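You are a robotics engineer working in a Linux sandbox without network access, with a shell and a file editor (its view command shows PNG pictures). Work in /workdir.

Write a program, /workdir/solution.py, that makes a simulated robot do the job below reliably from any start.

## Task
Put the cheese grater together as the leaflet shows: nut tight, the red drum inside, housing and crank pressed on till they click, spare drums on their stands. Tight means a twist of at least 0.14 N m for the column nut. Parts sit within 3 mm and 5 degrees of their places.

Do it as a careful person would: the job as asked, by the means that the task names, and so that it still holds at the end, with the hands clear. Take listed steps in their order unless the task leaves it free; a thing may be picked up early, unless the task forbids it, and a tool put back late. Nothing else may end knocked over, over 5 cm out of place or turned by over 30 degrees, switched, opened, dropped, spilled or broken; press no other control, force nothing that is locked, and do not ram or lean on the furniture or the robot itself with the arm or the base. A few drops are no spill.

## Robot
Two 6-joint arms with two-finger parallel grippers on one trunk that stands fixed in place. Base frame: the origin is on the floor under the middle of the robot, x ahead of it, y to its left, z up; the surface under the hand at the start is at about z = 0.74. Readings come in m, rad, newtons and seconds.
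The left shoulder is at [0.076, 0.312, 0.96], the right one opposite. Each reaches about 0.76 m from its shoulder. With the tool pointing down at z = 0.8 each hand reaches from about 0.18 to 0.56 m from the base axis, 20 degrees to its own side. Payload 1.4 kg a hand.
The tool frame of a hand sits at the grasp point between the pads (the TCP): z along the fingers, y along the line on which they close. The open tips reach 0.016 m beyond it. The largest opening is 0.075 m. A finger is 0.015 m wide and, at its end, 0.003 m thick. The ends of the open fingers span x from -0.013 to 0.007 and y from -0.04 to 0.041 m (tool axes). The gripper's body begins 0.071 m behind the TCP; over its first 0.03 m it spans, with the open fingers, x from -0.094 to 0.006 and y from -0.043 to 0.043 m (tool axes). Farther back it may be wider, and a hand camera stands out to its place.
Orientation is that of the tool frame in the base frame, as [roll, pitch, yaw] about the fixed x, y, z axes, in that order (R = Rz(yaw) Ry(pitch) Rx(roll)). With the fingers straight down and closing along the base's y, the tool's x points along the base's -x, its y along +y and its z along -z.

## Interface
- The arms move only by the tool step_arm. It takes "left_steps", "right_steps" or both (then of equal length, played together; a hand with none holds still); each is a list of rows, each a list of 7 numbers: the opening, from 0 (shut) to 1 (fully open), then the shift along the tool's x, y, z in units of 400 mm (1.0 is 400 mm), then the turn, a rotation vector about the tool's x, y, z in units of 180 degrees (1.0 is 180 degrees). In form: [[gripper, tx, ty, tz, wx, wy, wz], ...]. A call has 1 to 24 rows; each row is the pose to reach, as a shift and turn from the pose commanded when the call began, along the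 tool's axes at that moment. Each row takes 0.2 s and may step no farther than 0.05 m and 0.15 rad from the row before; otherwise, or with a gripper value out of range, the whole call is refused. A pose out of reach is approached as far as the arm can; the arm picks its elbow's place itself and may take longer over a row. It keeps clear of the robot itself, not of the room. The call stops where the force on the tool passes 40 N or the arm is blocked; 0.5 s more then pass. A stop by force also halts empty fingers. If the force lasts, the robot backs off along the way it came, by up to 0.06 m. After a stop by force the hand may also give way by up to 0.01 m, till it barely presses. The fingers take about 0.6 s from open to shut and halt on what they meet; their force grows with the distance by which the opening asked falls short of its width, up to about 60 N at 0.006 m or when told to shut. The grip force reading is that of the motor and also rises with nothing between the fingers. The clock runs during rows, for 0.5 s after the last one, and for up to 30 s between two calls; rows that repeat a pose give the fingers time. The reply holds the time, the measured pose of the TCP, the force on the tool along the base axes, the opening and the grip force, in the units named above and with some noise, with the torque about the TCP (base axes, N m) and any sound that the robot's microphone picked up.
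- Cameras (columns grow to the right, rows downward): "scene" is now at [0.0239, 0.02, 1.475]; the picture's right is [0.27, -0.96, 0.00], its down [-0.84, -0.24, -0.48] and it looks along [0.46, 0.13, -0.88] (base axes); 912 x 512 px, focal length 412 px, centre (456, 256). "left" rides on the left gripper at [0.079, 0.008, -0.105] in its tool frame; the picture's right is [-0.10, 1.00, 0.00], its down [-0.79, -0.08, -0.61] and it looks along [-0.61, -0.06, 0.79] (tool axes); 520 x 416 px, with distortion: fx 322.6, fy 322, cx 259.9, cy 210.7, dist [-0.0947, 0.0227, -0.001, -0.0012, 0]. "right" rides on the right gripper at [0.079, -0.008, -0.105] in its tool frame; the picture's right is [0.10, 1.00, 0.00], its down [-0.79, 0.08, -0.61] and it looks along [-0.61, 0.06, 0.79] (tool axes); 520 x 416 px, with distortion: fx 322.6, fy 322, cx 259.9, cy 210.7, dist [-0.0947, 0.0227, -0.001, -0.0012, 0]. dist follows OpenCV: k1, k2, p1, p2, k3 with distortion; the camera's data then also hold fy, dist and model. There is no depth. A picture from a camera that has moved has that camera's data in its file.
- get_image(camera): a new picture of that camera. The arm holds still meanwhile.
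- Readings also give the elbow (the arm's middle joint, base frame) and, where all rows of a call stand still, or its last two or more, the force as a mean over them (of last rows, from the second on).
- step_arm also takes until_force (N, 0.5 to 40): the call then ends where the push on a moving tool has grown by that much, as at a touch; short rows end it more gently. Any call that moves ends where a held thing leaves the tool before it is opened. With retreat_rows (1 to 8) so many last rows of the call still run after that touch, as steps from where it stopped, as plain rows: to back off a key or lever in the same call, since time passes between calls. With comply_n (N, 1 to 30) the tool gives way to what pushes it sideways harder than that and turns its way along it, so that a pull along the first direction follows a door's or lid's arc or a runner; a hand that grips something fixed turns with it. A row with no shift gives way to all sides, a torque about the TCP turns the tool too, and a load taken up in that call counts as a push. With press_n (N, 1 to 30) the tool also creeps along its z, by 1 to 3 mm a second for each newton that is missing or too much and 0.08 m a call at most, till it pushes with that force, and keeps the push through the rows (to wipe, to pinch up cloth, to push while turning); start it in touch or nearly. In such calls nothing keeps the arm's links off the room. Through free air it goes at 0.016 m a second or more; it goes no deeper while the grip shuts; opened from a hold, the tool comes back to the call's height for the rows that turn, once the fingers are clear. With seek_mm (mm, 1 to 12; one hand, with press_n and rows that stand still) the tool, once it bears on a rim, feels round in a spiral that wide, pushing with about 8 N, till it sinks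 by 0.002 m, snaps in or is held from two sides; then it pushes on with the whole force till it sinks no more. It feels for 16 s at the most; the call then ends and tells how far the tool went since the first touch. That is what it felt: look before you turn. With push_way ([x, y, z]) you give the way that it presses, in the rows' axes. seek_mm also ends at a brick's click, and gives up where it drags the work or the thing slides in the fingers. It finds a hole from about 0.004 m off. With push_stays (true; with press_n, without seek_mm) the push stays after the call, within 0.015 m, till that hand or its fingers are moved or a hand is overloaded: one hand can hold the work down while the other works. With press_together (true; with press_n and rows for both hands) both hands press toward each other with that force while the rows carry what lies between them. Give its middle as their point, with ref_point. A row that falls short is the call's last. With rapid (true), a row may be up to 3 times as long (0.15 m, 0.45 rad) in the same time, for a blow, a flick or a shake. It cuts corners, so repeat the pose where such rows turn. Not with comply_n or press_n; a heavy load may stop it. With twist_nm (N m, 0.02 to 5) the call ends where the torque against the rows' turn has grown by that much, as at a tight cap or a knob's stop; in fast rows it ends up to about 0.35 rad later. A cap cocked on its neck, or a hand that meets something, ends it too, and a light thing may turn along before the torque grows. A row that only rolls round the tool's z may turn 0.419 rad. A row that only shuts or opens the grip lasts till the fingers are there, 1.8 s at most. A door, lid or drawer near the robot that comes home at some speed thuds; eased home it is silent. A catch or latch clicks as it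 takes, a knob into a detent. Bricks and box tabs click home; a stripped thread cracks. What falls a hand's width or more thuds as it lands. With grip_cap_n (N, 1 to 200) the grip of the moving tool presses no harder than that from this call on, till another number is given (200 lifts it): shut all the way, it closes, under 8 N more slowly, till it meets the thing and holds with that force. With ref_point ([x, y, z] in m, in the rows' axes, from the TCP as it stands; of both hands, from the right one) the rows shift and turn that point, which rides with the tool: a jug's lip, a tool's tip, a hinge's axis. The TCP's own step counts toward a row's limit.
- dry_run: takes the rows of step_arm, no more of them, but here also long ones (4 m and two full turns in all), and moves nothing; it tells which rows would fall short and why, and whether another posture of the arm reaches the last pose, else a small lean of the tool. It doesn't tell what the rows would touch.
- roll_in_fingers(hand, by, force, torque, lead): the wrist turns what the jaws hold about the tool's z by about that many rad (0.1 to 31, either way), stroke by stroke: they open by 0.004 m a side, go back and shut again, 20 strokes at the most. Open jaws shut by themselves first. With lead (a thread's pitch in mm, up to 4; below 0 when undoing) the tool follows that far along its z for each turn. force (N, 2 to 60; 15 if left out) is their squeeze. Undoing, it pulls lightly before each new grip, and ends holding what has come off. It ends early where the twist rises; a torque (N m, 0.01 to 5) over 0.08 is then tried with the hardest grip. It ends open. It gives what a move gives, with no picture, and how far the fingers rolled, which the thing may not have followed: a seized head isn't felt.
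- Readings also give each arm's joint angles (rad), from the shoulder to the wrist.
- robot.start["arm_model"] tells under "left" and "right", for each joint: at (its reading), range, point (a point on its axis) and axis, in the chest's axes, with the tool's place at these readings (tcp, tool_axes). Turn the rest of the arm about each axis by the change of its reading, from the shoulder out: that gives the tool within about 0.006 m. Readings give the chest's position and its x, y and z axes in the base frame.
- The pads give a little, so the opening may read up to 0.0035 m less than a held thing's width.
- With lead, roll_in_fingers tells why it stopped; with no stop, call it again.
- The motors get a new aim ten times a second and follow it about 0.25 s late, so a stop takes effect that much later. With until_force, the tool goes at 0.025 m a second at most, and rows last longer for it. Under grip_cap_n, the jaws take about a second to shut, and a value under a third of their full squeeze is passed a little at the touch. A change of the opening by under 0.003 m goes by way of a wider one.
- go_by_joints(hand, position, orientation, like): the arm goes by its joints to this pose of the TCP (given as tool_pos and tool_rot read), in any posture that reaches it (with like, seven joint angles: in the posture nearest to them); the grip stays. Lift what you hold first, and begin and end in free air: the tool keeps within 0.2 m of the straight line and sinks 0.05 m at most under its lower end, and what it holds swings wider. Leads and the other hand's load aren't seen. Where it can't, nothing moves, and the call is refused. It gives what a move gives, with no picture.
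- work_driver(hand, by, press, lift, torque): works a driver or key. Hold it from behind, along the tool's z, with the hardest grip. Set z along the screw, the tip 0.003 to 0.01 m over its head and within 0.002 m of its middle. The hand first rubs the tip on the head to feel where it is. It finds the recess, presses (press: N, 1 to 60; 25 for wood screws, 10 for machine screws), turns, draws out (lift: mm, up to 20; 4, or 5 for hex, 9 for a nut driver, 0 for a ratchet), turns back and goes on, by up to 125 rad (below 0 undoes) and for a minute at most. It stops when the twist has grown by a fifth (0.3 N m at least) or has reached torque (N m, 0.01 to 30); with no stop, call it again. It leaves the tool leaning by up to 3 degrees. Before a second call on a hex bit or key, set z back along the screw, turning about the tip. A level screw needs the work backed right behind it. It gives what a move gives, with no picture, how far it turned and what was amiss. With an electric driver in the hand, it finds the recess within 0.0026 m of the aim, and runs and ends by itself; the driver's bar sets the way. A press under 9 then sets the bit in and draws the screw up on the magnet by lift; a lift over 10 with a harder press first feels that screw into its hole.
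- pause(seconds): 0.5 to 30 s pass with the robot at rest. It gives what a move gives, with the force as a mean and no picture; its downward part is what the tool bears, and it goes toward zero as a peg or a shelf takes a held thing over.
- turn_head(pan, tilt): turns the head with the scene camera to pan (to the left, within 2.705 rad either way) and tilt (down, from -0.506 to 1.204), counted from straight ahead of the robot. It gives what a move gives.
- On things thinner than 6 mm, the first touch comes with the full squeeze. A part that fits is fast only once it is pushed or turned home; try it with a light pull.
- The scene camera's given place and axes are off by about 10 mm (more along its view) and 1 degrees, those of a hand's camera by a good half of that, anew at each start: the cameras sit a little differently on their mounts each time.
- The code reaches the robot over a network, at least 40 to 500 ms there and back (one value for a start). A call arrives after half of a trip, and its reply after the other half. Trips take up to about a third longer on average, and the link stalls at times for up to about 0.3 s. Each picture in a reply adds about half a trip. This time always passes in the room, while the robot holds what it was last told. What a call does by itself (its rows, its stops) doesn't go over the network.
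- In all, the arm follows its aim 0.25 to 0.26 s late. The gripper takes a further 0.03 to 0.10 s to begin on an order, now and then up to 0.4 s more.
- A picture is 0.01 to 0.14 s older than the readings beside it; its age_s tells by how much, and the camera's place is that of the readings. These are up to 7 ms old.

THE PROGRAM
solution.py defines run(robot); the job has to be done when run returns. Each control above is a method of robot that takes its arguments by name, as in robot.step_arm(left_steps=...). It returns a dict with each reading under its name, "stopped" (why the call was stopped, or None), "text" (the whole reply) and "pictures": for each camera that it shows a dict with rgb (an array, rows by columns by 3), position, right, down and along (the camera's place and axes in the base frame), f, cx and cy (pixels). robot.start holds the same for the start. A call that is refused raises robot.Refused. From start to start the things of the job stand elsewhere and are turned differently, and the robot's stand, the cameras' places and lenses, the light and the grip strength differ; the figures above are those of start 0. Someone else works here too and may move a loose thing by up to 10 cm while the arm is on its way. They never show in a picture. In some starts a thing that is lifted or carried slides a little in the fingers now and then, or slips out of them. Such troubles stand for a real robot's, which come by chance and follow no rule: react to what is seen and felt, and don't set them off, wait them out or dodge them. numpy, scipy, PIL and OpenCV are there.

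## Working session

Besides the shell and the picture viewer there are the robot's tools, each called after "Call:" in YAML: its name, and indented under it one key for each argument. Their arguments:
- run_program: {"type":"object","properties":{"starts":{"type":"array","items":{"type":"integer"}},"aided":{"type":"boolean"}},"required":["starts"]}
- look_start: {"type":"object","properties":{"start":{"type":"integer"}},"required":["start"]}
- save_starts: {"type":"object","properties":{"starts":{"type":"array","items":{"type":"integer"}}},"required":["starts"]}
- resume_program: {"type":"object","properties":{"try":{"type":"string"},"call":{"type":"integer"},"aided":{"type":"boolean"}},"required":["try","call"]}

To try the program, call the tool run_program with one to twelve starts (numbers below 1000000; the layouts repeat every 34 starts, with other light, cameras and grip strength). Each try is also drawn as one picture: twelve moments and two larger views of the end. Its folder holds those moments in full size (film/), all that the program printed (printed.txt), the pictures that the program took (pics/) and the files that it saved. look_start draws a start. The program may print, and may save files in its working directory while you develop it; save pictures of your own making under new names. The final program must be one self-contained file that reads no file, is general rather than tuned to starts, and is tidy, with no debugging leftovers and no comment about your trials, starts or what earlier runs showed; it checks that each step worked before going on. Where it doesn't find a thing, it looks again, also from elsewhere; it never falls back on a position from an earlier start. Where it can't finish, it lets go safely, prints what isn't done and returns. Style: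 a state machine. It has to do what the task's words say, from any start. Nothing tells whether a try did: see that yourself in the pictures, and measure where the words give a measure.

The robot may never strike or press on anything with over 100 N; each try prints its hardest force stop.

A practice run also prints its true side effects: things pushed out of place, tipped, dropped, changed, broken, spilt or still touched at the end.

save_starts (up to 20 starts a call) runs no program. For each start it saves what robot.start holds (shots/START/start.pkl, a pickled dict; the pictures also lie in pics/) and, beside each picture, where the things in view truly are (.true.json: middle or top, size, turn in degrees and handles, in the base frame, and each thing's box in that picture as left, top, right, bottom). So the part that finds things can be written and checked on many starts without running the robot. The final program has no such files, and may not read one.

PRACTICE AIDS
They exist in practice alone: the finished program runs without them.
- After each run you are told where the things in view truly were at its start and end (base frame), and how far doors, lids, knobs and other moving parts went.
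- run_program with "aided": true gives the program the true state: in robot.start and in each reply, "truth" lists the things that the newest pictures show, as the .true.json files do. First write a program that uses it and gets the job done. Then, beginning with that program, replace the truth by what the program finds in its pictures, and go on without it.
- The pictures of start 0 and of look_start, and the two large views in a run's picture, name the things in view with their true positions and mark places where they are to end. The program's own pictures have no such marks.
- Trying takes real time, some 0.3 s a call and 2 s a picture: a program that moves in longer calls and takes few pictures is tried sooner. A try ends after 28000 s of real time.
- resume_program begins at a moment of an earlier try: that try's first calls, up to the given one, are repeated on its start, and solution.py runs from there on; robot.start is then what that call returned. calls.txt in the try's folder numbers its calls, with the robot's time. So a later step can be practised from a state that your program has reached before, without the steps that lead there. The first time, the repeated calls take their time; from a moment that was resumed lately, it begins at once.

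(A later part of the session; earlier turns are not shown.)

```bash
cd /workdir; ls; wc -l src/*.py dev/*.py; cat src/a_math.py src/b_shape.py
```

```text
dev
pics
runs
shots
solution.py
src
start0
v
   186 src/a_math.py
   133 src/b_shape.py
   160 src/c_view.py
   127 src/d_kit.py
   164 src/e_belief.py
   134 src/f_track.py
    89 src/g_body.py
   215 src/h_world.py
   260 src/i_plan.py
    28 dev/e1.py
    10 dev/ed.py
    47 dev/geo.py
    16 dev/k0.py
    46 dev/lib.py
    13 dev/mont.py
   146 dev/sfm.py
    13 dev/t1.py
    36 dev/t10.py
    10 dev/t11.py
    18 dev/t12.py
    15 dev/t2.py
    11 dev/t3.py
     8 dev/t4.py
    34 dev/t5.py
     6 dev/t6.py
    11 dev/t7.py
    20 dev/t8.py
    50 dev/t9.py
    14 dev/tab.py
    28 dev/x0.py
    53 dev/x1.py
    49 dev/x2.py
  2150 total
import numpy as np
import cv2
from scipy.linalg import block_diag
from scipy.spatial import cKDTree
from scipy.spatial.transform import Rotation

DEG = np.pi / 180
MM = 1e-3
EX, EY, EZ = np.eye(3)
HANDS = ("left", "right")


# ----------------------------------------------------------------------------
# Rigid motions
# ----------------------------------------------------------------------------

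def unit(v):
    v = np.asarray(v, float)
    return v / (np.linalg.norm(v, axis=-1, keepdims=True) + 1e-12)


def norm(v):
    return float(np.linalg.norm(v))


def rot(w):
    return cv2.Rodrigues(np.asarray(w, float))[0]


def rotvec(R):
    return Rotation.from_matrix(R[:3, :3]).as_rotvec()


def pose(p=(0, 0, 0), R=None):
    T = np.eye(4)
    T[:3, 3] = p
    if R is not None:
        T[:3, :3] = R
    return T


def inv(T):
    return pose(-T[:3, :3].T @ T[:3, 3], T[:3, :3].T)


def apply(T, pts):
    if T.ndim == 3:
        return pts @ T[:, :3, :3].transpose(0, 2, 1) + T[:, None, :3, 3]
    return np.asarray(pts, float) @ T[:3, :3].T + T[:3, 3]


def shifted(T, d):
    T = T.copy()
    T[..., :3, 3] += d
    return T


def turned(T, w, about):
    R = rot(w)
    return pose(about + R @ (T[:3, 3] - about), R @ T[:3, :3])


def gap(A, B):
    """Shift and turn, in the common frame, that lead from pose A to pose B."""
    return np.r_[B[:3, 3] - A[:3, 3], rotvec(B[:3, :3] @ A[:3, :3].T)]


def nudged(T, d):
    return pose(T[:3, 3] + d[:3], rot(d[3:]) @ T[:3, :3])


def carry(d):
    """Maps a small motion about one point to the same motion about a point that lies d away."""
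    A = np.eye(6)
    A[:3, 3:] = [[0, d[2], -d[1]], [-d[2], 0, d[0]], [d[1], -d[0], 0]]
    return A


def both(R):
    """Applies a rotation to the shift and to the turn of a small motion."""
    A = np.zeros((6, 6))
    A[:3, :3] = A[3:, 3:] = R[:3, :3]
    return A


def spread(shift, turn):
    """Covariance of a small motion, from deviations in mm and degrees."""
    return np.diag(np.r_[np.ones(3) * shift * MM, np.ones(3) * turn * DEG] ** 2)


def ramp(x, zero, one):
    return np.clip((x - zero) / (one - zero), 0, 1)


def wrap(a):
    return (a + np.pi) % (2 * np.pi) - np.pi


def frame_z(z, x_hint=None):
    """A rotation whose third column is z and whose first is near x_hint."""
    z = unit(z)
    if x_hint is None:
        x_hint = EX if abs(z[0]) < 0.9 else EY
    y = unit(np.cross(z, x_hint))
    return np.column_stack([np.cross(y, z), y, z])


# ----------------------------------------------------------------------------
# Arm kinematics
# ----------------------------------------------------------------------------

class Chain:
    """Forward and closed-form inverse kinematics of one arm, from its arm_model."""

    USED = [0, 1, 3, 4, 5, 6]

    def __init__(self, model, chest):
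        back = pose(chest)
        points, axes = [], []
        for i in self.USED:
            a, p = unit(model["axis"][i]), np.array(model["point"][i])
            points.append(apply(back, p))
            axes.append(np.round(back[:3, :3] @ a))
            back = back @ turned(np.eye(4), -a * model["at"][i], p)
        self.points, self.axes = np.array(points), np.array(axes)
        self.home = back @ pose(model["tcp"], np.array(model["tool_axes"]).T)
        self.home[:3, :3] = np.round(self.home[:3, :3])
        self.low, self.high = np.array(model["range"])[self.USED].T
        p = self.points
        wrist = np.array([p[5][0], p[0][1], p[5][2]])
        self.wrist_in_tool = apply(inv(self.home), wrist)
        self.upper, self.fore = norm(p[2] - p[1]), norm(p[3] - p[2])
        self.crook = np.arctan2(p[3][0] - p[2][0], p[3][2] - p[2][2])
        self.neck = wrist[2] - p[3][2]
        self.sign = self.axes[0][2]

    def links(self, q):
        T, out = np.eye(4), []
        for a, p, angle in zip(self.axes, self.points, q):
            R = rot(a * angle)
            T = T @ pose(p - R @ p, R)
            out.append(T)
        return out

    def forward(self, q):
        return self.links(q)[-1] @ self.home

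    def elbow_and_wrist(self, q):
        """Places of the third and fourth joints for a stack of joint angles."""
        out = np.column_stack([np.cos(q[:, 0]), self.sign * np.sin(q[:, 0]), 0 * q[:, 0]])
        lean, slope = q[:, 1:2], q[:, 1:2] + q[:, 2:3] + self.crook
        shoulder = self.points[1] + (self.points[1, 0] - self.points[0, 0]) * (out - EX)
        elbow = shoulder + self.upper * (np.sin(lean) * out + np.cos(lean) * EZ)
        return elbow, elbow + self.fore * (np.sin(slope) * out + np.cos(slope) * EZ)

    def jacobian(self, q):
        """Shift of the TCP and turn of the tool, in the base frame, per joint angle."""
        links = self.links(q)
        tcp = (links[-1] @ self.home)[:3, 3]
        axes = np.array([T[:3, :3] @ a for T, a in zip(links, self.axes)])
        points = np.array([apply(T, p) for T, p in zip(links, self.points)])
        return np.vstack([np.cross(axes, tcp - points).T, axes.T])

    def inverse(self, T):
        """Joint angles for a stack of tool poses, and the room (rad) left to the nearest limit."""
        T = np.asarray(T).reshape(-1, 4, 4)
        p = self.points
        w = T[:, :3, :3] @ self.wrist_in_tool + T[:, :3, 3]
        yaw = np.arctan2(w[:, 1] - p[0][1], w[:, 0] - p[0][0])
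        c, s = np.cos(yaw), np.sin(yaw)
        x, z = T[:, :3, 0], T[:, :3, 2]
        z_out, z_side = c * z[:, 0] + s * z[:, 1], c * z[:, 1] - s * z[:, 0]
        pitch = np.arctan2(z_out, z[:, 2]) % (2 * np.pi)
        out = np.hypot(w[:, 0] - p[0][0], w[:, 1] - p[0][1]) - (p[1][0] - p[0][0]) - self.neck * np.sin(pitch)
        up = w[:, 2] - p[1][2] - self.neck * np.cos(pitch)
        cos_bend = (out ** 2 + up ** 2 - self.upper ** 2 - self.fore ** 2) / (2 * self.upper * self.fore)
        bend = np.arccos(np.clip(cos_bend, -1, 1))
        lean = np.arctan2(out, up) - np.arctan2(self.fore * np.sin(bend), self.upper + self.fore * np.cos(bend))
        x_unrolled = np.column_stack([c * np.cos(pitch), s * np.cos(pitch), -np.sin(pitch)])
        roll = np.arctan2((np.cross(x_unrolled, x) * z).sum(1), (x_unrolled * x).sum(1))
        elbow = bend - self.crook
        q = np.column_stack([self.sign * yaw, lean, elbow, wrap(pitch - lean - elbow),
                             np.arccos(np.clip(self.sign * z_side, -1, 1)), self.sign * roll])
        room = np.minimum(q - self.low, self.high - q).min(1)
        stretch = np.where(cos_bend < 1, bend, -np.sqrt(2 * np.abs(cos_bend - 1)))
        return q, np.minimum(room, 0.5 * (stretch - 0.2))


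# ----------------------------------------------------------------------------
# Meshes and the edges that they show
# ----------------------------------------------------------------------------

def lathe(profile, at=(0, 0, 0), R=None, sides=32):
    """Rings of a turned surface; profile rows are (radius, height) in mm, solid on their left."""
    a = (np.arange(sides) + 0.5) * 2 * np.pi / sides
    rings = [np.column_stack([r * np.cos(a), r * np.sin(a), np.full(sides, z)]) for r, z in profile]
    return apply(pose(at, R), np.array(rings)) * MM, "sharp" if sides <= 8 else "round"


def loft(profile, at=(0, 0, 0), R=None):
    """Rings of a surface with rounded corners; rows are (half x, half y, corner radius, height)."""
    a = np.concatenate([(k + np.linspace(0, 1, 5)) * np.pi / 2 for k in range(4)])
    sx, sy = np.repeat([1, -1, -1, 1], 5), np.repeat([1, 1, -1, -1], 5)
    rings = [np.column_stack([sx * (hx - r) + r * np.cos(a), sy * (hy - r) + r * np.sin(a), np.full(20, z)])
             for hx, hy, r, z in profile]
    return apply(pose(at, R), np.array(rings)) * MM, "boxy"


def block(hx, hy, r, z0, z1, at=(0, 0, 0), R=None):
    return loft([(0, 0, 0, z0), (hx, hy, r, z0), (hx, hy, r, z1), (0, 0, 0, z1)], at, R)


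class Mesh:
    """Triangles of a thing, and points along every edge of it that can show in a picture."""

    def __init__(self, surfaces, spacing=1.5 * MM, clear=False):
        self.clear, self.spacing = clear, spacing
        vertices, triangles, edges = [], [], []
        for rings, kind in surfaces:
            n_rings, n = rings.shape[:2]
            index = sum(map(len, vertices)) + np.arange(n_rings * n).reshape(n_rings, n)
            vertices.append(rings.reshape(-1, 3))
            after, index_after = np.roll(rings, -1, 1), np.roll(index, -1, 1)
            normal = unit(np.cross(after[1:] - rings[:-1], rings[1:] - after[:-1]) / MM ** 2)
            triangles.append(np.stack([index[:-1], index_after[:-1], index_after[1:]], -1).reshape(-1, 3))
            triangles.append(np.stack([index[:-1], index_after[1:], index[1:]], -1).reshape(-1, 3))
            closed = np.allclose(rings[0], rings[-1])
            for i in range(n_rings - 1):
                for k in range(n):
                    here = normal[i, k]
                    if i or closed:
                        below = normal[i - 1, k]
                        edges.append((index[i, k], index_after[i, k], here, below, here, below))
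                    flanks = (np.zeros(3), np.zeros(3))
                    if kind == "sharp":
                        flanks = (here, normal[i, k - 1])
                    elif kind == "boxy" and k % 5 == 2 and norm(rings[i, k + 2] - rings[i, k - 2]) < 8 * MM:
                        flanks = (normal[i, k + 2], normal[i, k - 3])
                    if here @ normal[i, k - 1] < 0.9999:
                        edges.append((index[i, k], index[i + 1, k], here, normal[i, k - 1], *flanks))
        self.vertices = v = np.vstack(vertices)
        t = np.vstack(triangles)
        self.triangles = t[np.linalg.norm(np.cross(v[t[:, 1]] - v[t[:, 0]], v[t[:, 2]] - v[t[:, 0]]), axis=1) > 1e-8]
        self.middle = (v.min(0) + v.max(0)) / 2
        self.radius = np.linalg.norm(v - self.middle, axis=1).max()
        a, b = np.array([e[:2] for e in edges]).T
        length = np.linalg.norm(v[b] - v[a], axis=1)
        run = np.cumsum(length)
        along = np.arange(spacing / 2, run[-1], spacing)
        e = np.searchsorted(run, along)
        self.ends, self.share = (a[e], b[e]), (1 - (run[e] - along) / length[e])[:, None]
        self.points = v[a[e]] + (v[b[e]] - v[a[e]]) * self.share
        self.tangents = unit(v[b[e]] - v[a[e]])
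        self.flanks = np.array([edge[2:] for edge in edges], np.float32)[e]
        self.rank = (np.arange(len(e)) * 0.6180339887) % 1

    def skin(self, count):
        """Points strewn evenly over the surface, and its normals there."""
        rng = np.random.default_rng(0)
        corners = self.vertices[self.triangles]
        normals = np.cross(corners[:, 1] - corners[:, 0], corners[:, 2] - corners[:, 0])
        area = np.linalg.norm(normals, axis=1)
        i = rng.choice(len(area), count, p=area / area.sum())
        return np.einsum("nk,nkj->nj", rng.dirichlet(np.ones(3), count), corners[i]), normals[i] / area[i, None]

    def outline(self, eye, spacing):
        """Edge points that face an eye (own axes), and which of them lie on a silhouette."""
        i = np.flatnonzero(self.rank < self.spacing / spacing)
        facing = np.einsum("nkj,nj->nk", self.flanks[i], unit(eye - self.points[i]))
        rim = facing[:, 0] * facing[:, 1] < 0
        keep = rim | (facing[:, 2:].min(1) > 0.05)
        return i[keep], rim[keep]

    def hides(self, T, pts, slack=0.8 * MM):
        """Which points (camera axes) lie behind this mesh, placed at T in the camera's axes."""
        hidden = np.zeros(len(pts), bool)
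        middle, rays = apply(T, self.middle), unit(pts)
        far = np.linalg.norm(pts, axis=1)
        near = np.flatnonzero((middle @ middle - (rays @ middle) ** 2 < self.radius ** 2)
                              & (far > norm(middle) - self.radius))
        if self.clear or not len(near):
            return hidden
        a, b, c = apply(T, self.vertices)[self.triangles.T]
        bc = np.cross(b, c)
        det = (a * bc).sum(1)
        front = det < -1e-12
        a, b, c, det = a[front], b[front], c[front], det[front, None]
        probe = (pts[near] - slack * rays[near]).T.astype(np.float32)
        u, v, w = ((m / det).astype(np.float32) @ probe for m in (bc[front], np.cross(c, a), np.cross(a, b)))
        hidden[near] = ((u >= 0) & (v >= 0) & (w >= 0) & (u + v + w > 1)).any(0)
        return hidden


class Solid:
    """A prism with rounded corners, for clearances; sizes are given in mm."""

    def __init__(self, hx, hy, r, z0, z1, at=(0, 0, 0), R=None):
        self.T = pose(np.array(at) * MM, R) @ pose([0, 0, (z0 + z1) / 2 * MM])
        self.half, self.r = np.array([hx - r, hy - r, (z1 - z0) / 2]) * MM, r * MM

    def samples(self):
        """Points on the rims of the prism and round its waist."""
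        a = (np.arange(12) + 0.5) * np.pi / 6
        ring = np.column_stack([np.cos(a), np.sin(a)])
        ring = self.r * ring + np.clip(1.5 * ring, -1, 1) * self.half[:2]
        return apply(self.T, [(*xy, z * self.half[2]) for z in (-1, 0, 1) for xy in ring])

    def beside(self, pts):
        """Signed distance of points, given in the prism's own axes, from its outline in plan."""
        x, y = np.abs(pts[..., 0]) - self.half[0], np.abs(pts[..., 1]) - self.half[1]
        return np.sqrt(np.maximum(x, 0) ** 2 + np.maximum(y, 0) ** 2) + np.minimum(np.maximum(x, y), 0) - self.r

    def distance(self, pts):
        flat, z = self.beside(pts), np.abs(pts[..., 2]) - self.half[2]
        return np.sqrt(np.maximum(flat, 0) ** 2 + np.maximum(z, 0) ** 2) + np.minimum(np.maximum(flat, z), 0)


def rod(r, z0, z1, at=(0, 0, 0), R=None):
    return Solid(r, r, r, z0, z1, at, R)
```

```bash
cd /workdir; cat src/c_view.py src/d_kit.py
```

```text
# ----------------------------------------------------------------------------
# Pictures
# ----------------------------------------------------------------------------

def sample(image, uv):
    uv = np.asarray(uv, np.float32)
    flat = uv if uv.ndim == 3 else uv[None]
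    out = cv2.remap(image, flat[..., 0], flat[..., 1], cv2.INTER_LINEAR, borderMode=cv2.BORDER_REPLICATE)
    return out if uv.ndim == 3 else out[0]


class View:
    """A picture with its lens, and its brightness and colour on a log scale."""

    def __init__(self, rgb, focal, centre, dist, camera):
        self.rgb, self.dist, self.camera = rgb, dist, camera
        self.focal, self.centre = focal, centre
        self.size = np.array(rgb.shape[1::-1])
        self.maps, self.smaller = {}, {1: self}
        smooth = cv2.GaussianBlur(self.rgb.astype(np.float32), (0, 0), 0.6)
        r, g, b = np.log(smooth + 8).transpose(2, 0, 1)
        self.tone = np.dstack([0.35 * r + 0.45 * g + 0.2 * b, r - g, g - b])
        local = cv2.GaussianBlur(smooth, (0, 0), 3) + 16
        self.gain = 1 / np.linalg.norm(local, axis=2)
        hue = local * self.gain[..., None]
        slopes = (cv2.Scharr(smooth, cv2.CV_32F, *order, scale=1 / 32) for order in ((1, 0), (0, 1)))
        self.du, self.dv = (4 * d - 3 * hue * (d * hue).sum(2, keepdims=True) for d in slopes)

    @classmethod
    def of(cls, picture, camera, rows=None):
        focal = np.array([picture["f"], picture.get("fy", picture["f"])]) + camera.lens.error[0]
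        centre = np.array([picture["cx"], picture["cy"]]) - 0.5 + camera.lens.error[1:]
        return cls(np.asarray(picture["rgb"])[:rows], focal, centre, picture.get("dist", [0] * 5), camera)

    def shrunk(self, n):
        if n not in self.smaller:
            w, h = self.size // n
            rgb = cv2.resize(self.rgb[:h * n, :w * n], (int(w), int(h)), interpolation=cv2.INTER_AREA)
            self.smaller[n] = View(rgb, self.focal / n, (self.centre + 0.5) / n - 0.5, self.dist, self.camera)
        return self.smaller[n]

    @property
    def T(self):
        return self.camera.T

    def project(self, pts):
        """Pixels of points given in the camera's axes."""
        pts = np.asarray(pts)
        xy = np.clip(pts[..., :2] / np.maximum(pts[..., 2:], 1e-3), -3, 3)
        x, y = xy[..., 0], xy[..., 1]
        k1, k2, p1, p2, k3 = self.dist
        rr = x * x + y * y
        gain = 1 + rr * (k1 + rr * (k2 + rr * k3))
        return np.stack([x * gain + 2 * p1 * x * y + p2 * (rr + 2 * x * x),
                         y * gain + 2 * p2 * x * y + p1 * (rr + 2 * y * y)], -1) * self.focal + self.centre

    def rays(self, uv):
        """Directions, in the camera's axes and with z = 1, in which pixels look."""
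        uv = np.asarray(uv, float)
        xy = (uv - self.centre) / self.focal
        one = np.ones(xy.shape[:-1] + (1,))
        for _ in range(5):
            xy = xy + (uv - self.project(np.concatenate([xy, one], -1))) / self.focal
        return np.concatenate([xy, one], -1)

    def pixel(self, pts):
        return self.project(apply(inv(self.T), pts))

    def on_plane(self, uv, z):
        d = self.rays(uv) @ self.T[:3, :3].T
        return self.T[:3, 3] + d * ((z - self.T[2, 3]) / d[..., 2:])

    def shows(self, uv, border=4):
        return ((uv > border) & (uv < self.size - 1 - border)).all(-1)

    def colours(self):
        """Brightness, redness and yellowness beside those of the board."""
        return (self.tone - self.camera.cast.astype(np.float32)).transpose(2, 0, 1)

    def mask(self, z, test):
        """The pixels that look at points of a level plane which pass a test."""
        uv = np.stack(np.meshgrid(np.arange(1, self.size[0], 3), np.arange(1, self.size[1], 3)), -1)
        ok = test(self.on_plane(uv, z)) & (self.rays(uv) @ self.T[2, :3] * (z - self.T[2, 3]) > 0)
        return cv2.resize(ok.astype(np.uint8), self.rgb.shape[1::-1], interpolation=cv2.INTER_NEAREST)

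    def edges_across(self, uv, normal, reach, count=4):
        """Offsets (pixels) and strengths of the clearest edges along short lines across a contour."""
        steps = np.arange(-reach - 3, reach + 3.1, 0.5)
        line = uv[:, None] + steps[None, :, None] * normal[:, None]
        tangent = normal[:, None, ::-1] * [1, -1]
        slope = sum(sample(self.du, line + s * tangent) * normal[:, None, :1]
                    + sample(self.dv, line + s * tangent) * normal[:, None, 1:] for s in (-1.5, 0, 1.5)) / 3
        slope = np.linalg.norm(slope, axis=2)
        slope = (slope[:, :-2] + 2 * slope[:, 1:-1] + slope[:, 2:]) / 4
        before, here, after = slope[:, 4:-6], slope[:, 5:-5], slope[:, 6:-4]
        sharp = here - 0.8 * np.minimum(slope[:, :-10], slope[:, 10:])
        sharp = sharp * sample(self.gain, line[:, 6:-6])
        sharp = np.where((here >= before) & (here > after), np.maximum(sharp, 0), 0)
        best = np.argsort(-sharp, axis=1)[:, :count]
        before, here, after, sharp = (np.take_along_axis(m, best, 1) for m in (before, here, after, sharp))
        fine = 0.25 * (after - before) / np.maximum(2 * here - before - after, 1e-9)
        return steps[6:-6][best] + np.clip(fine, -0.25, 0.25), sharp ** 2 / (sharp ** 2 + 0.025 ** 2)

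    def edge_maps(self, spread):
        """For eight directions, how clear an edge lies within a few pixels of each place."""
        if spread not in self.maps:
            uu, uv, vv = ((a * b).sum(2) for a, b in ((self.du, self.du), (self.du, self.dv), (self.dv, self.dv)))
            uu, uv, vv = (cv2.GaussianBlur(m, (0, 0), 0.6) for m in (uu, uv, vv))
            slope = np.sqrt(np.hypot(uu - vv, 2 * uv))
            sharp = (slope - 0.8 * cv2.erode(slope, np.ones((5, 5), np.uint8))) * self.gain
            strength = sharp ** 2 / (sharp ** 2 + 0.035 ** 2)
            angle = 0.5 * np.arctan2(2 * uv, uu - vv)
            disc = cv2.getStructuringElement(cv2.MORPH_ELLIPSE, (2 * spread + 1,) * 2)
            maps = []
            for k in range(8):
                agree = np.cos(angle - np.float32(k * np.pi / 8)) ** 2
                agree = agree * agree
                m = cv2.GaussianBlur(cv2.dilate(strength * agree * agree * agree, disc), (0, 0), 0.4 + 0.4 * spread)
                maps.append(m - 0.5 * cv2.blur(m, (12 + 6 * spread + 1,) * 2))
            self.maps[spread] = np.array(maps, np.float32)
        return self.maps[spread]

    def match(self, uv, normal, shifts, spread=2, weight=None):
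        """How well a contour lies on the picture's edges at each of some shifts."""
        way = np.round(np.arctan2(normal[:, 1], normal[:, 0]) * 8 / np.pi).astype(int) % 8
        at = np.round(uv).astype(np.int32)[None] + np.asarray(shifts, np.int32)[:, None]
        u, v = np.clip(at[..., 0], 0, self.size[0] - 1), np.clip(at[..., 1], 0, self.size[1] - 1)
        found = self.edge_maps(spread)[way, v, u]
        found[(u != at[..., 0]) | (v != at[..., 1])] = 0.15
        return np.average(found, axis=1, weights=weight)


def square(reach, step):
    line = np.arange(-(reach // step), reach // step + 1) * step
    return np.stack(np.meshgrid(line, line), -1).reshape(-1, 2)


def rivals(uv, normal, pitch):
    """Offsets across a contour of the model edges beside each of its points, and their presence."""
    far, i = cKDTree(uv).query(uv, min(12, len(uv)), distance_upper_bound=9)
    found = np.isfinite(far)
    i = np.where(found, i, 0)
    d = uv[i] - uv[:, None]
    across = (d * normal[:, None]).sum(2)
    along = np.abs(d[..., 0] * normal[:, None, 1] - d[..., 1] * normal[:, None, 0])
    parallel = (normal[i] * normal[:, None]).sum(2) ** 2 > 0.8
    return across, found & parallel & (along < 0.9 * pitch) & (np.abs(across) > 0.3 + 0.1 * along)


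def pull(offsets, strengths, beside, sigma):
    """How far the picture's edges draw each contour point, and how surely."""
    across, present = beside
    own = np.exp(-0.5 * (offsets / sigma) ** 2)
    nearest = np.where(present[:, None], (offsets[..., None] - across[:, None]) ** 2, 1e4).min(2)
    mine = 1 / (1 + np.exp(np.clip((offsets ** 2 - nearest) / sigma ** 2, -30, 30)))
    w = strengths * own * mine
    total = w.sum(1)
    return (w * offsets).sum(1) / (total + 1e-9), total / ((strengths * own).sum(1) + 0.25)


# ----------------------------------------------------------------------------
# The kit: shapes in mm, each in its own axes with z up from its underside
# ----------------------------------------------------------------------------

TABLE = 0.74
ALONG_X = rot(EY * np.pi / 2)
ON_X, ON_Y, ANY = (0, 180), (90, 270), range(0, 360, 15)


class Kind:
    """A shape: its mesh, its solids, its symmetry about z and the ways it can lie.

    fold is 0 for a round shape. A rest is the direction, in the shape's axes, that points down.
    A grip is a place for the pads, the headings of the line on which they close, the width there,
    how far from the fingertips it lies, and a cost.
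    """

    def __init__(self, surfaces, solids, fold=1, rests=(), grips=(), spacing=1.5, clear=False, unpainted=(0, 0)):
        self.mesh = Mesh(surfaces, spacing * MM, clear)
        pts, normals = self.mesh.skin(700)
        painted = (pts[:, 2] <= unpainted[0] * MM) | (pts[:, 2] >= unpainted[1] * MM)
        self.paint = pts[painted][:260], normals[painted][:260]
        self.solids, self.fold, self.grips = solids, fold, grips
        self.hull = np.vstack([solid.samples() for solid in solids])
        self.clarity = 0.34 if clear else 0.42
        self.rests = [frame_z(-unit(down)).T for down in rests]

    def ways_to_lie(self, step=20):
        """Every rest, turned about the vertical in steps as far as that makes a difference."""
        for R in self.rests:
            sweep = {0: 1, 1: 360, 2: 180}[self.fold] if abs(R[2, 2]) > 0.99 else 360
            yield from (rot(EZ * yaw * DEG) @ R for yaw in range(0, sweep, step))

    def laid(self, R, xy, floor):
        """The pose, turned by R, that has its middle over xy and its lowest point on the floor."""
        return pose([*(xy[:2] - (R @ self.mesh.middle)[:2]), floor - (self.mesh.vertices @ R[2]).min()], R)


def stand_at(x):
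    return lathe([(22.3, 12), (22, 12), (22, 18.4), (18.9, 21.5), (0, 21.5)], (x, 44.3, 0))


BOARD = Kind(
    [block(430, 165, 1, 0, 12), block(430, 5.8, 1, 12, 35.3, (0, 159, 0))],
    [Solid(430, 165, 0, 0, 12), Solid(430, 6, 0, 0, 38, (0, 159, 0))],
    rests=[-EZ], spacing=6)
BASE = Kind(
    [loft([(130, 80, 20, 0), (130, 80, 20, 10.2), (128.2, 78.2, 18.2, 12), (0, 0, 0, 12)]),
     stand_at(-96), stand_at(-26),
     lathe([(25, 12), (29, 12), (29, 15.3), (27, 15.3), (25, 12)], (-24, -35, 0)),
     loft([(22.4, 61.4, 1, 12), (26, 65, 3, 12), (26, 65, 3, 16), (24, 63, 1, 16), (22.4, 61.4, 1, 12)], (55, 6, 0)),
     lathe([(2.9, 12), (2.9, 32), (0, 32)], (55, 47, 0), sides=12)],
    [Solid(130, 80, 20, 0, 12), rod(22, 0, 22, (-96, 44.3, 0)), rod(22, 0, 22, (-26, 44.3, 0)),
     rod(29, 0, 16, (-24, -35, 0)), Solid(26, 65, 3, 0, 16, (55, 6, 0)), rod(3, 0, 32, (55, 47, 0))],
    rests=[-EZ])
COLUMN = Kind(
    [block(22, 61.1, 0.3, 0, 5.6), lathe([(3.7, 5.6), (3.4, 5.6), (3.4, 0)], (0, 41, 0), sides=16),
     loft([(17.3, 15.3, 4, 5.6), (17, 15, 4, 5.6), (17, 15, 4, 65.3), (12.5, 10.5, 2, 65.3), (12.5, 10.5, 2, 83.2),
           (10.5, 8.5, 1, 85.2), (0, 0, 0, 85.2)], (0, -41.3, 0))],
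    [Solid(22, 61, 0, 0, 6), Solid(17, 15, 4, 0, 66, (0, -41, 0)), Solid(12.5, 10.5, 2, 0, 86, (0, -41, 0))],
    rests=[-EZ, (1, 0, 0.083), (-1, 0, 0.083), (0, -1, 0.083), (0, 0.652, 0.758)],
    grips=[((0, -41, 52), ON_X, 34, 14, 0), ((0, -41, 52), ON_Y, 30, 14, 0)])
NUT = Kind(
    [lathe([(0, 0), (13.9, 0), (13.9, 16.1), (0, 16.1)])],
    [rod(14, 0, 18)],
    fold=0, rests=[-EZ, EX], grips=[((0, 0, 11), ANY, 28, 6, 0)])
DRUM = Kind(
    [lathe([(0, 70.5), (23, 70.5), (23, 0), (29.1, 0), (29.1, 8.7), (26, 8.7), (26, 21.5), (26, 60), (26, 70.5),
            (23.5, 74.6), (0, 74.6)]),
     lathe([(8.2, 74.6), (7.9, 74.6), (7.9, 82.9), (5.4, 82.9), (5.4, 96.7), (0, 96.7)], sides=16)],
    [rod(29, 0, 9), rod(26, 0, 75), rod(8, 0, 99)],
    fold=0, rests=[-EZ, (1, 0, 0.05)], unpainted=(20, 62),
    grips=[((0, 0, 56), ANY, 52, 12, 0), ((0, 0, 4), ANY, 58, 6, 0.5)])
HOUSING = Kind(
    [lathe([(28.2, -36.9), (30.5, -36.9), (30.5, 36.9), (8, 36.9), (8, 34), (28.2, 34), (28.2, -36.9)],
           (0, 0, 50.7), ALONG_X),
     loft([(25.1, 22.2, 4.5, 71), (25.1, 22.2, 4.5, 96), (21.8, 18.9, 2, 96), (21.8, 18.9, 2, 73)], (-2.6, 0, 0)),
     loft([(14, 12.5, 2, 20), (14, 12.5, 2, 0), (17, 15.4, 3, 0), (17, 15.4, 3, 24.7)], (-2.6, 0, 0))],
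    [rod(30.5, -37, 37, (0, 0, 51), ALONG_X), Solid(25, 22, 4, 51, 98, (-2.5, 0, 0)),
     Solid(17, 15, 3, 0, 51, (-2.5, 0, 0))],
    rests=[-EZ, EZ, EX, -EX, (0, 0.956, -0.292), (0, -0.956, -0.292), (0, 0.983, 0.182), (0, -0.983, 0.182)],
    grips=[((-2.5, 0, 87), ON_Y, 44, 11, 0), ((-2.5, 0, 93), ON_X, 50, 8, 0.2), ((-2.5, 0, 51), ON_Y, 61, 12, 0.4)])
CRANK = Kind(
    [lathe([(0, 0), (11, 0), (11, 21), (0, 21)], sides=24), block(27.5, 6.5, 1, 15.5, 21, (27.5, 0, 0)),
     lathe([(0, 14.5), (11, 14.5), (11, 52.6), (7.5, 56), (0, 56)], (55, 0, 0), sides=24)],
    [rod(11, 0, 21), Solid(27.5, 6.5, 0, 15, 21, (27.5, 0, 0)), rod(11, 14.5, 56, (55, 0, 0))],
    rests=[-EY, EY], grips=[((0, 0, 15), ANY, 22, 6, 0), ((55, 0, 38), ANY, 22, 7, 0.5)])
CHUTE = Kind(
    [loft([(26.6, 23.4, 3, 0), (28.9, 25.7, 7.8, 0), (28.9, 25.7, 7.8, 8), (25.6, 22.6, 4, 11), (25.6, 22.6, 4, 53.6),
           (22.1, 19.1, 2, 53.6), (22.1, 19.1, 2, 11), (26.6, 23.4, 3, 11), (26.6, 23.4, 3, 0)])],
    [Solid(29, 26, 7, 0, 11), Solid(25.5, 22.5, 4, 0, 55)],
    fold=2, rests=[-EZ, EZ, (1, 0, 0.075), (0, 1, 0.075)], clear=True,
    grips=[((0, 0, 40), ON_X, 51, 12, 0), ((0, 0, 40), ON_Y, 45, 12, 0)])
PUSHER = Kind(
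    [loft([(0, 0, 0, 0), (20, 17.9, 1.5, 0), (20, 17.9, 1.5, 60.3)]), block(25, 22.4, 3.5, 60.3, 63.1),
     lathe([(11.4, 63.1), (11.1, 63.1), (11.1, 80.1), (8.9, 82.3), (0, 82.3)], sides=24)],
    [Solid(20, 18, 1, 0, 61), Solid(25.5, 22.5, 3, 60, 64), rod(11, 0, 83)],
    fold=2, rests=[-EZ, (1, 0, -0.083), (0, 1, -0.075)],
    grips=[((0, 0, 76), ANY, 22, 7, 0), ((0, 0, 40), ON_X, 40, 10, 0.3), ((0, 0, 40), ON_Y, 36, 10, 0.3)])
CUP = Kind(
    [lathe([(0, 0), (23.9, 0), (28.5, 51.3), (24.8, 51.3), (20.2, 4.7), (0, 4.7)])],
    [rod(25.5, 0, 52), rod(27, 17, 52), rod(28.5, 35, 52)],
    fold=0, rests=[-EZ, EZ, (1, 0, -0.088)], grips=[((0, 0, 45), ANY, 57, 11, 0)])
LEAN = rot(-EX * 30 * DEG)
LEAFLET = Kind([block(210, 1, 0.5, 0, 305, R=LEAN)], [Solid(220, 50, 0, 0, 315, (0, 45, -26), LEAN)],
               rests=[-EZ], spacing=6)

# A colour is log(red / green) and log(green / blue) beside the board's, and their deviations.
PALE, CLEAR, DARK, GREY = "pale", "clear", "dark", (-0.21, -0.39, 0.09, 0.13)
PURPLE, GREEN, BLUE = (0.17, -0.78, 0.18, 0.35), (-0.62, 0.3, 0.25, 0.35), (-0.58, -0.85, 0.3, 0.4)
RED, ORANGE, YELLOW = (0.98, 0.1, 0.35, 0.28), (0.5, 0.65, 0.15, 0.35), (0.12, 1.3, 0.12, 0.55)

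# Each part's shape, its colour, and its seat in the base's axes (x to the right, y away).
KIT = {
    "column": (COLUMN, PALE, (55, 6, 12), None),
    "nut": (NUT, PURPLE, (55, 47, 18), None),
    "green drum": (DRUM, GREEN, (-96, 44.3, 12), None),
    "blue drum": (DRUM, BLUE, (-26, 44.3, 12), None),
    "housing": (HOUSING, PALE, (57.6, -35.2, 78), None),
    "red drum": (DRUM, RED, (11.3, -35.2, 129), ALONG_X),
    "crank": (CRANK, DARK, (95.5, -35.2, 129), ALONG_X),
    "chute": (CHUTE, CLEAR, (55, -35.2, 167), None),
    "pusher": (PUSHER, ORANGE, (55, -35.2, 161), None),
    "cup": (CUP, YELLOW, (-24, -35, 12), None),
}
```

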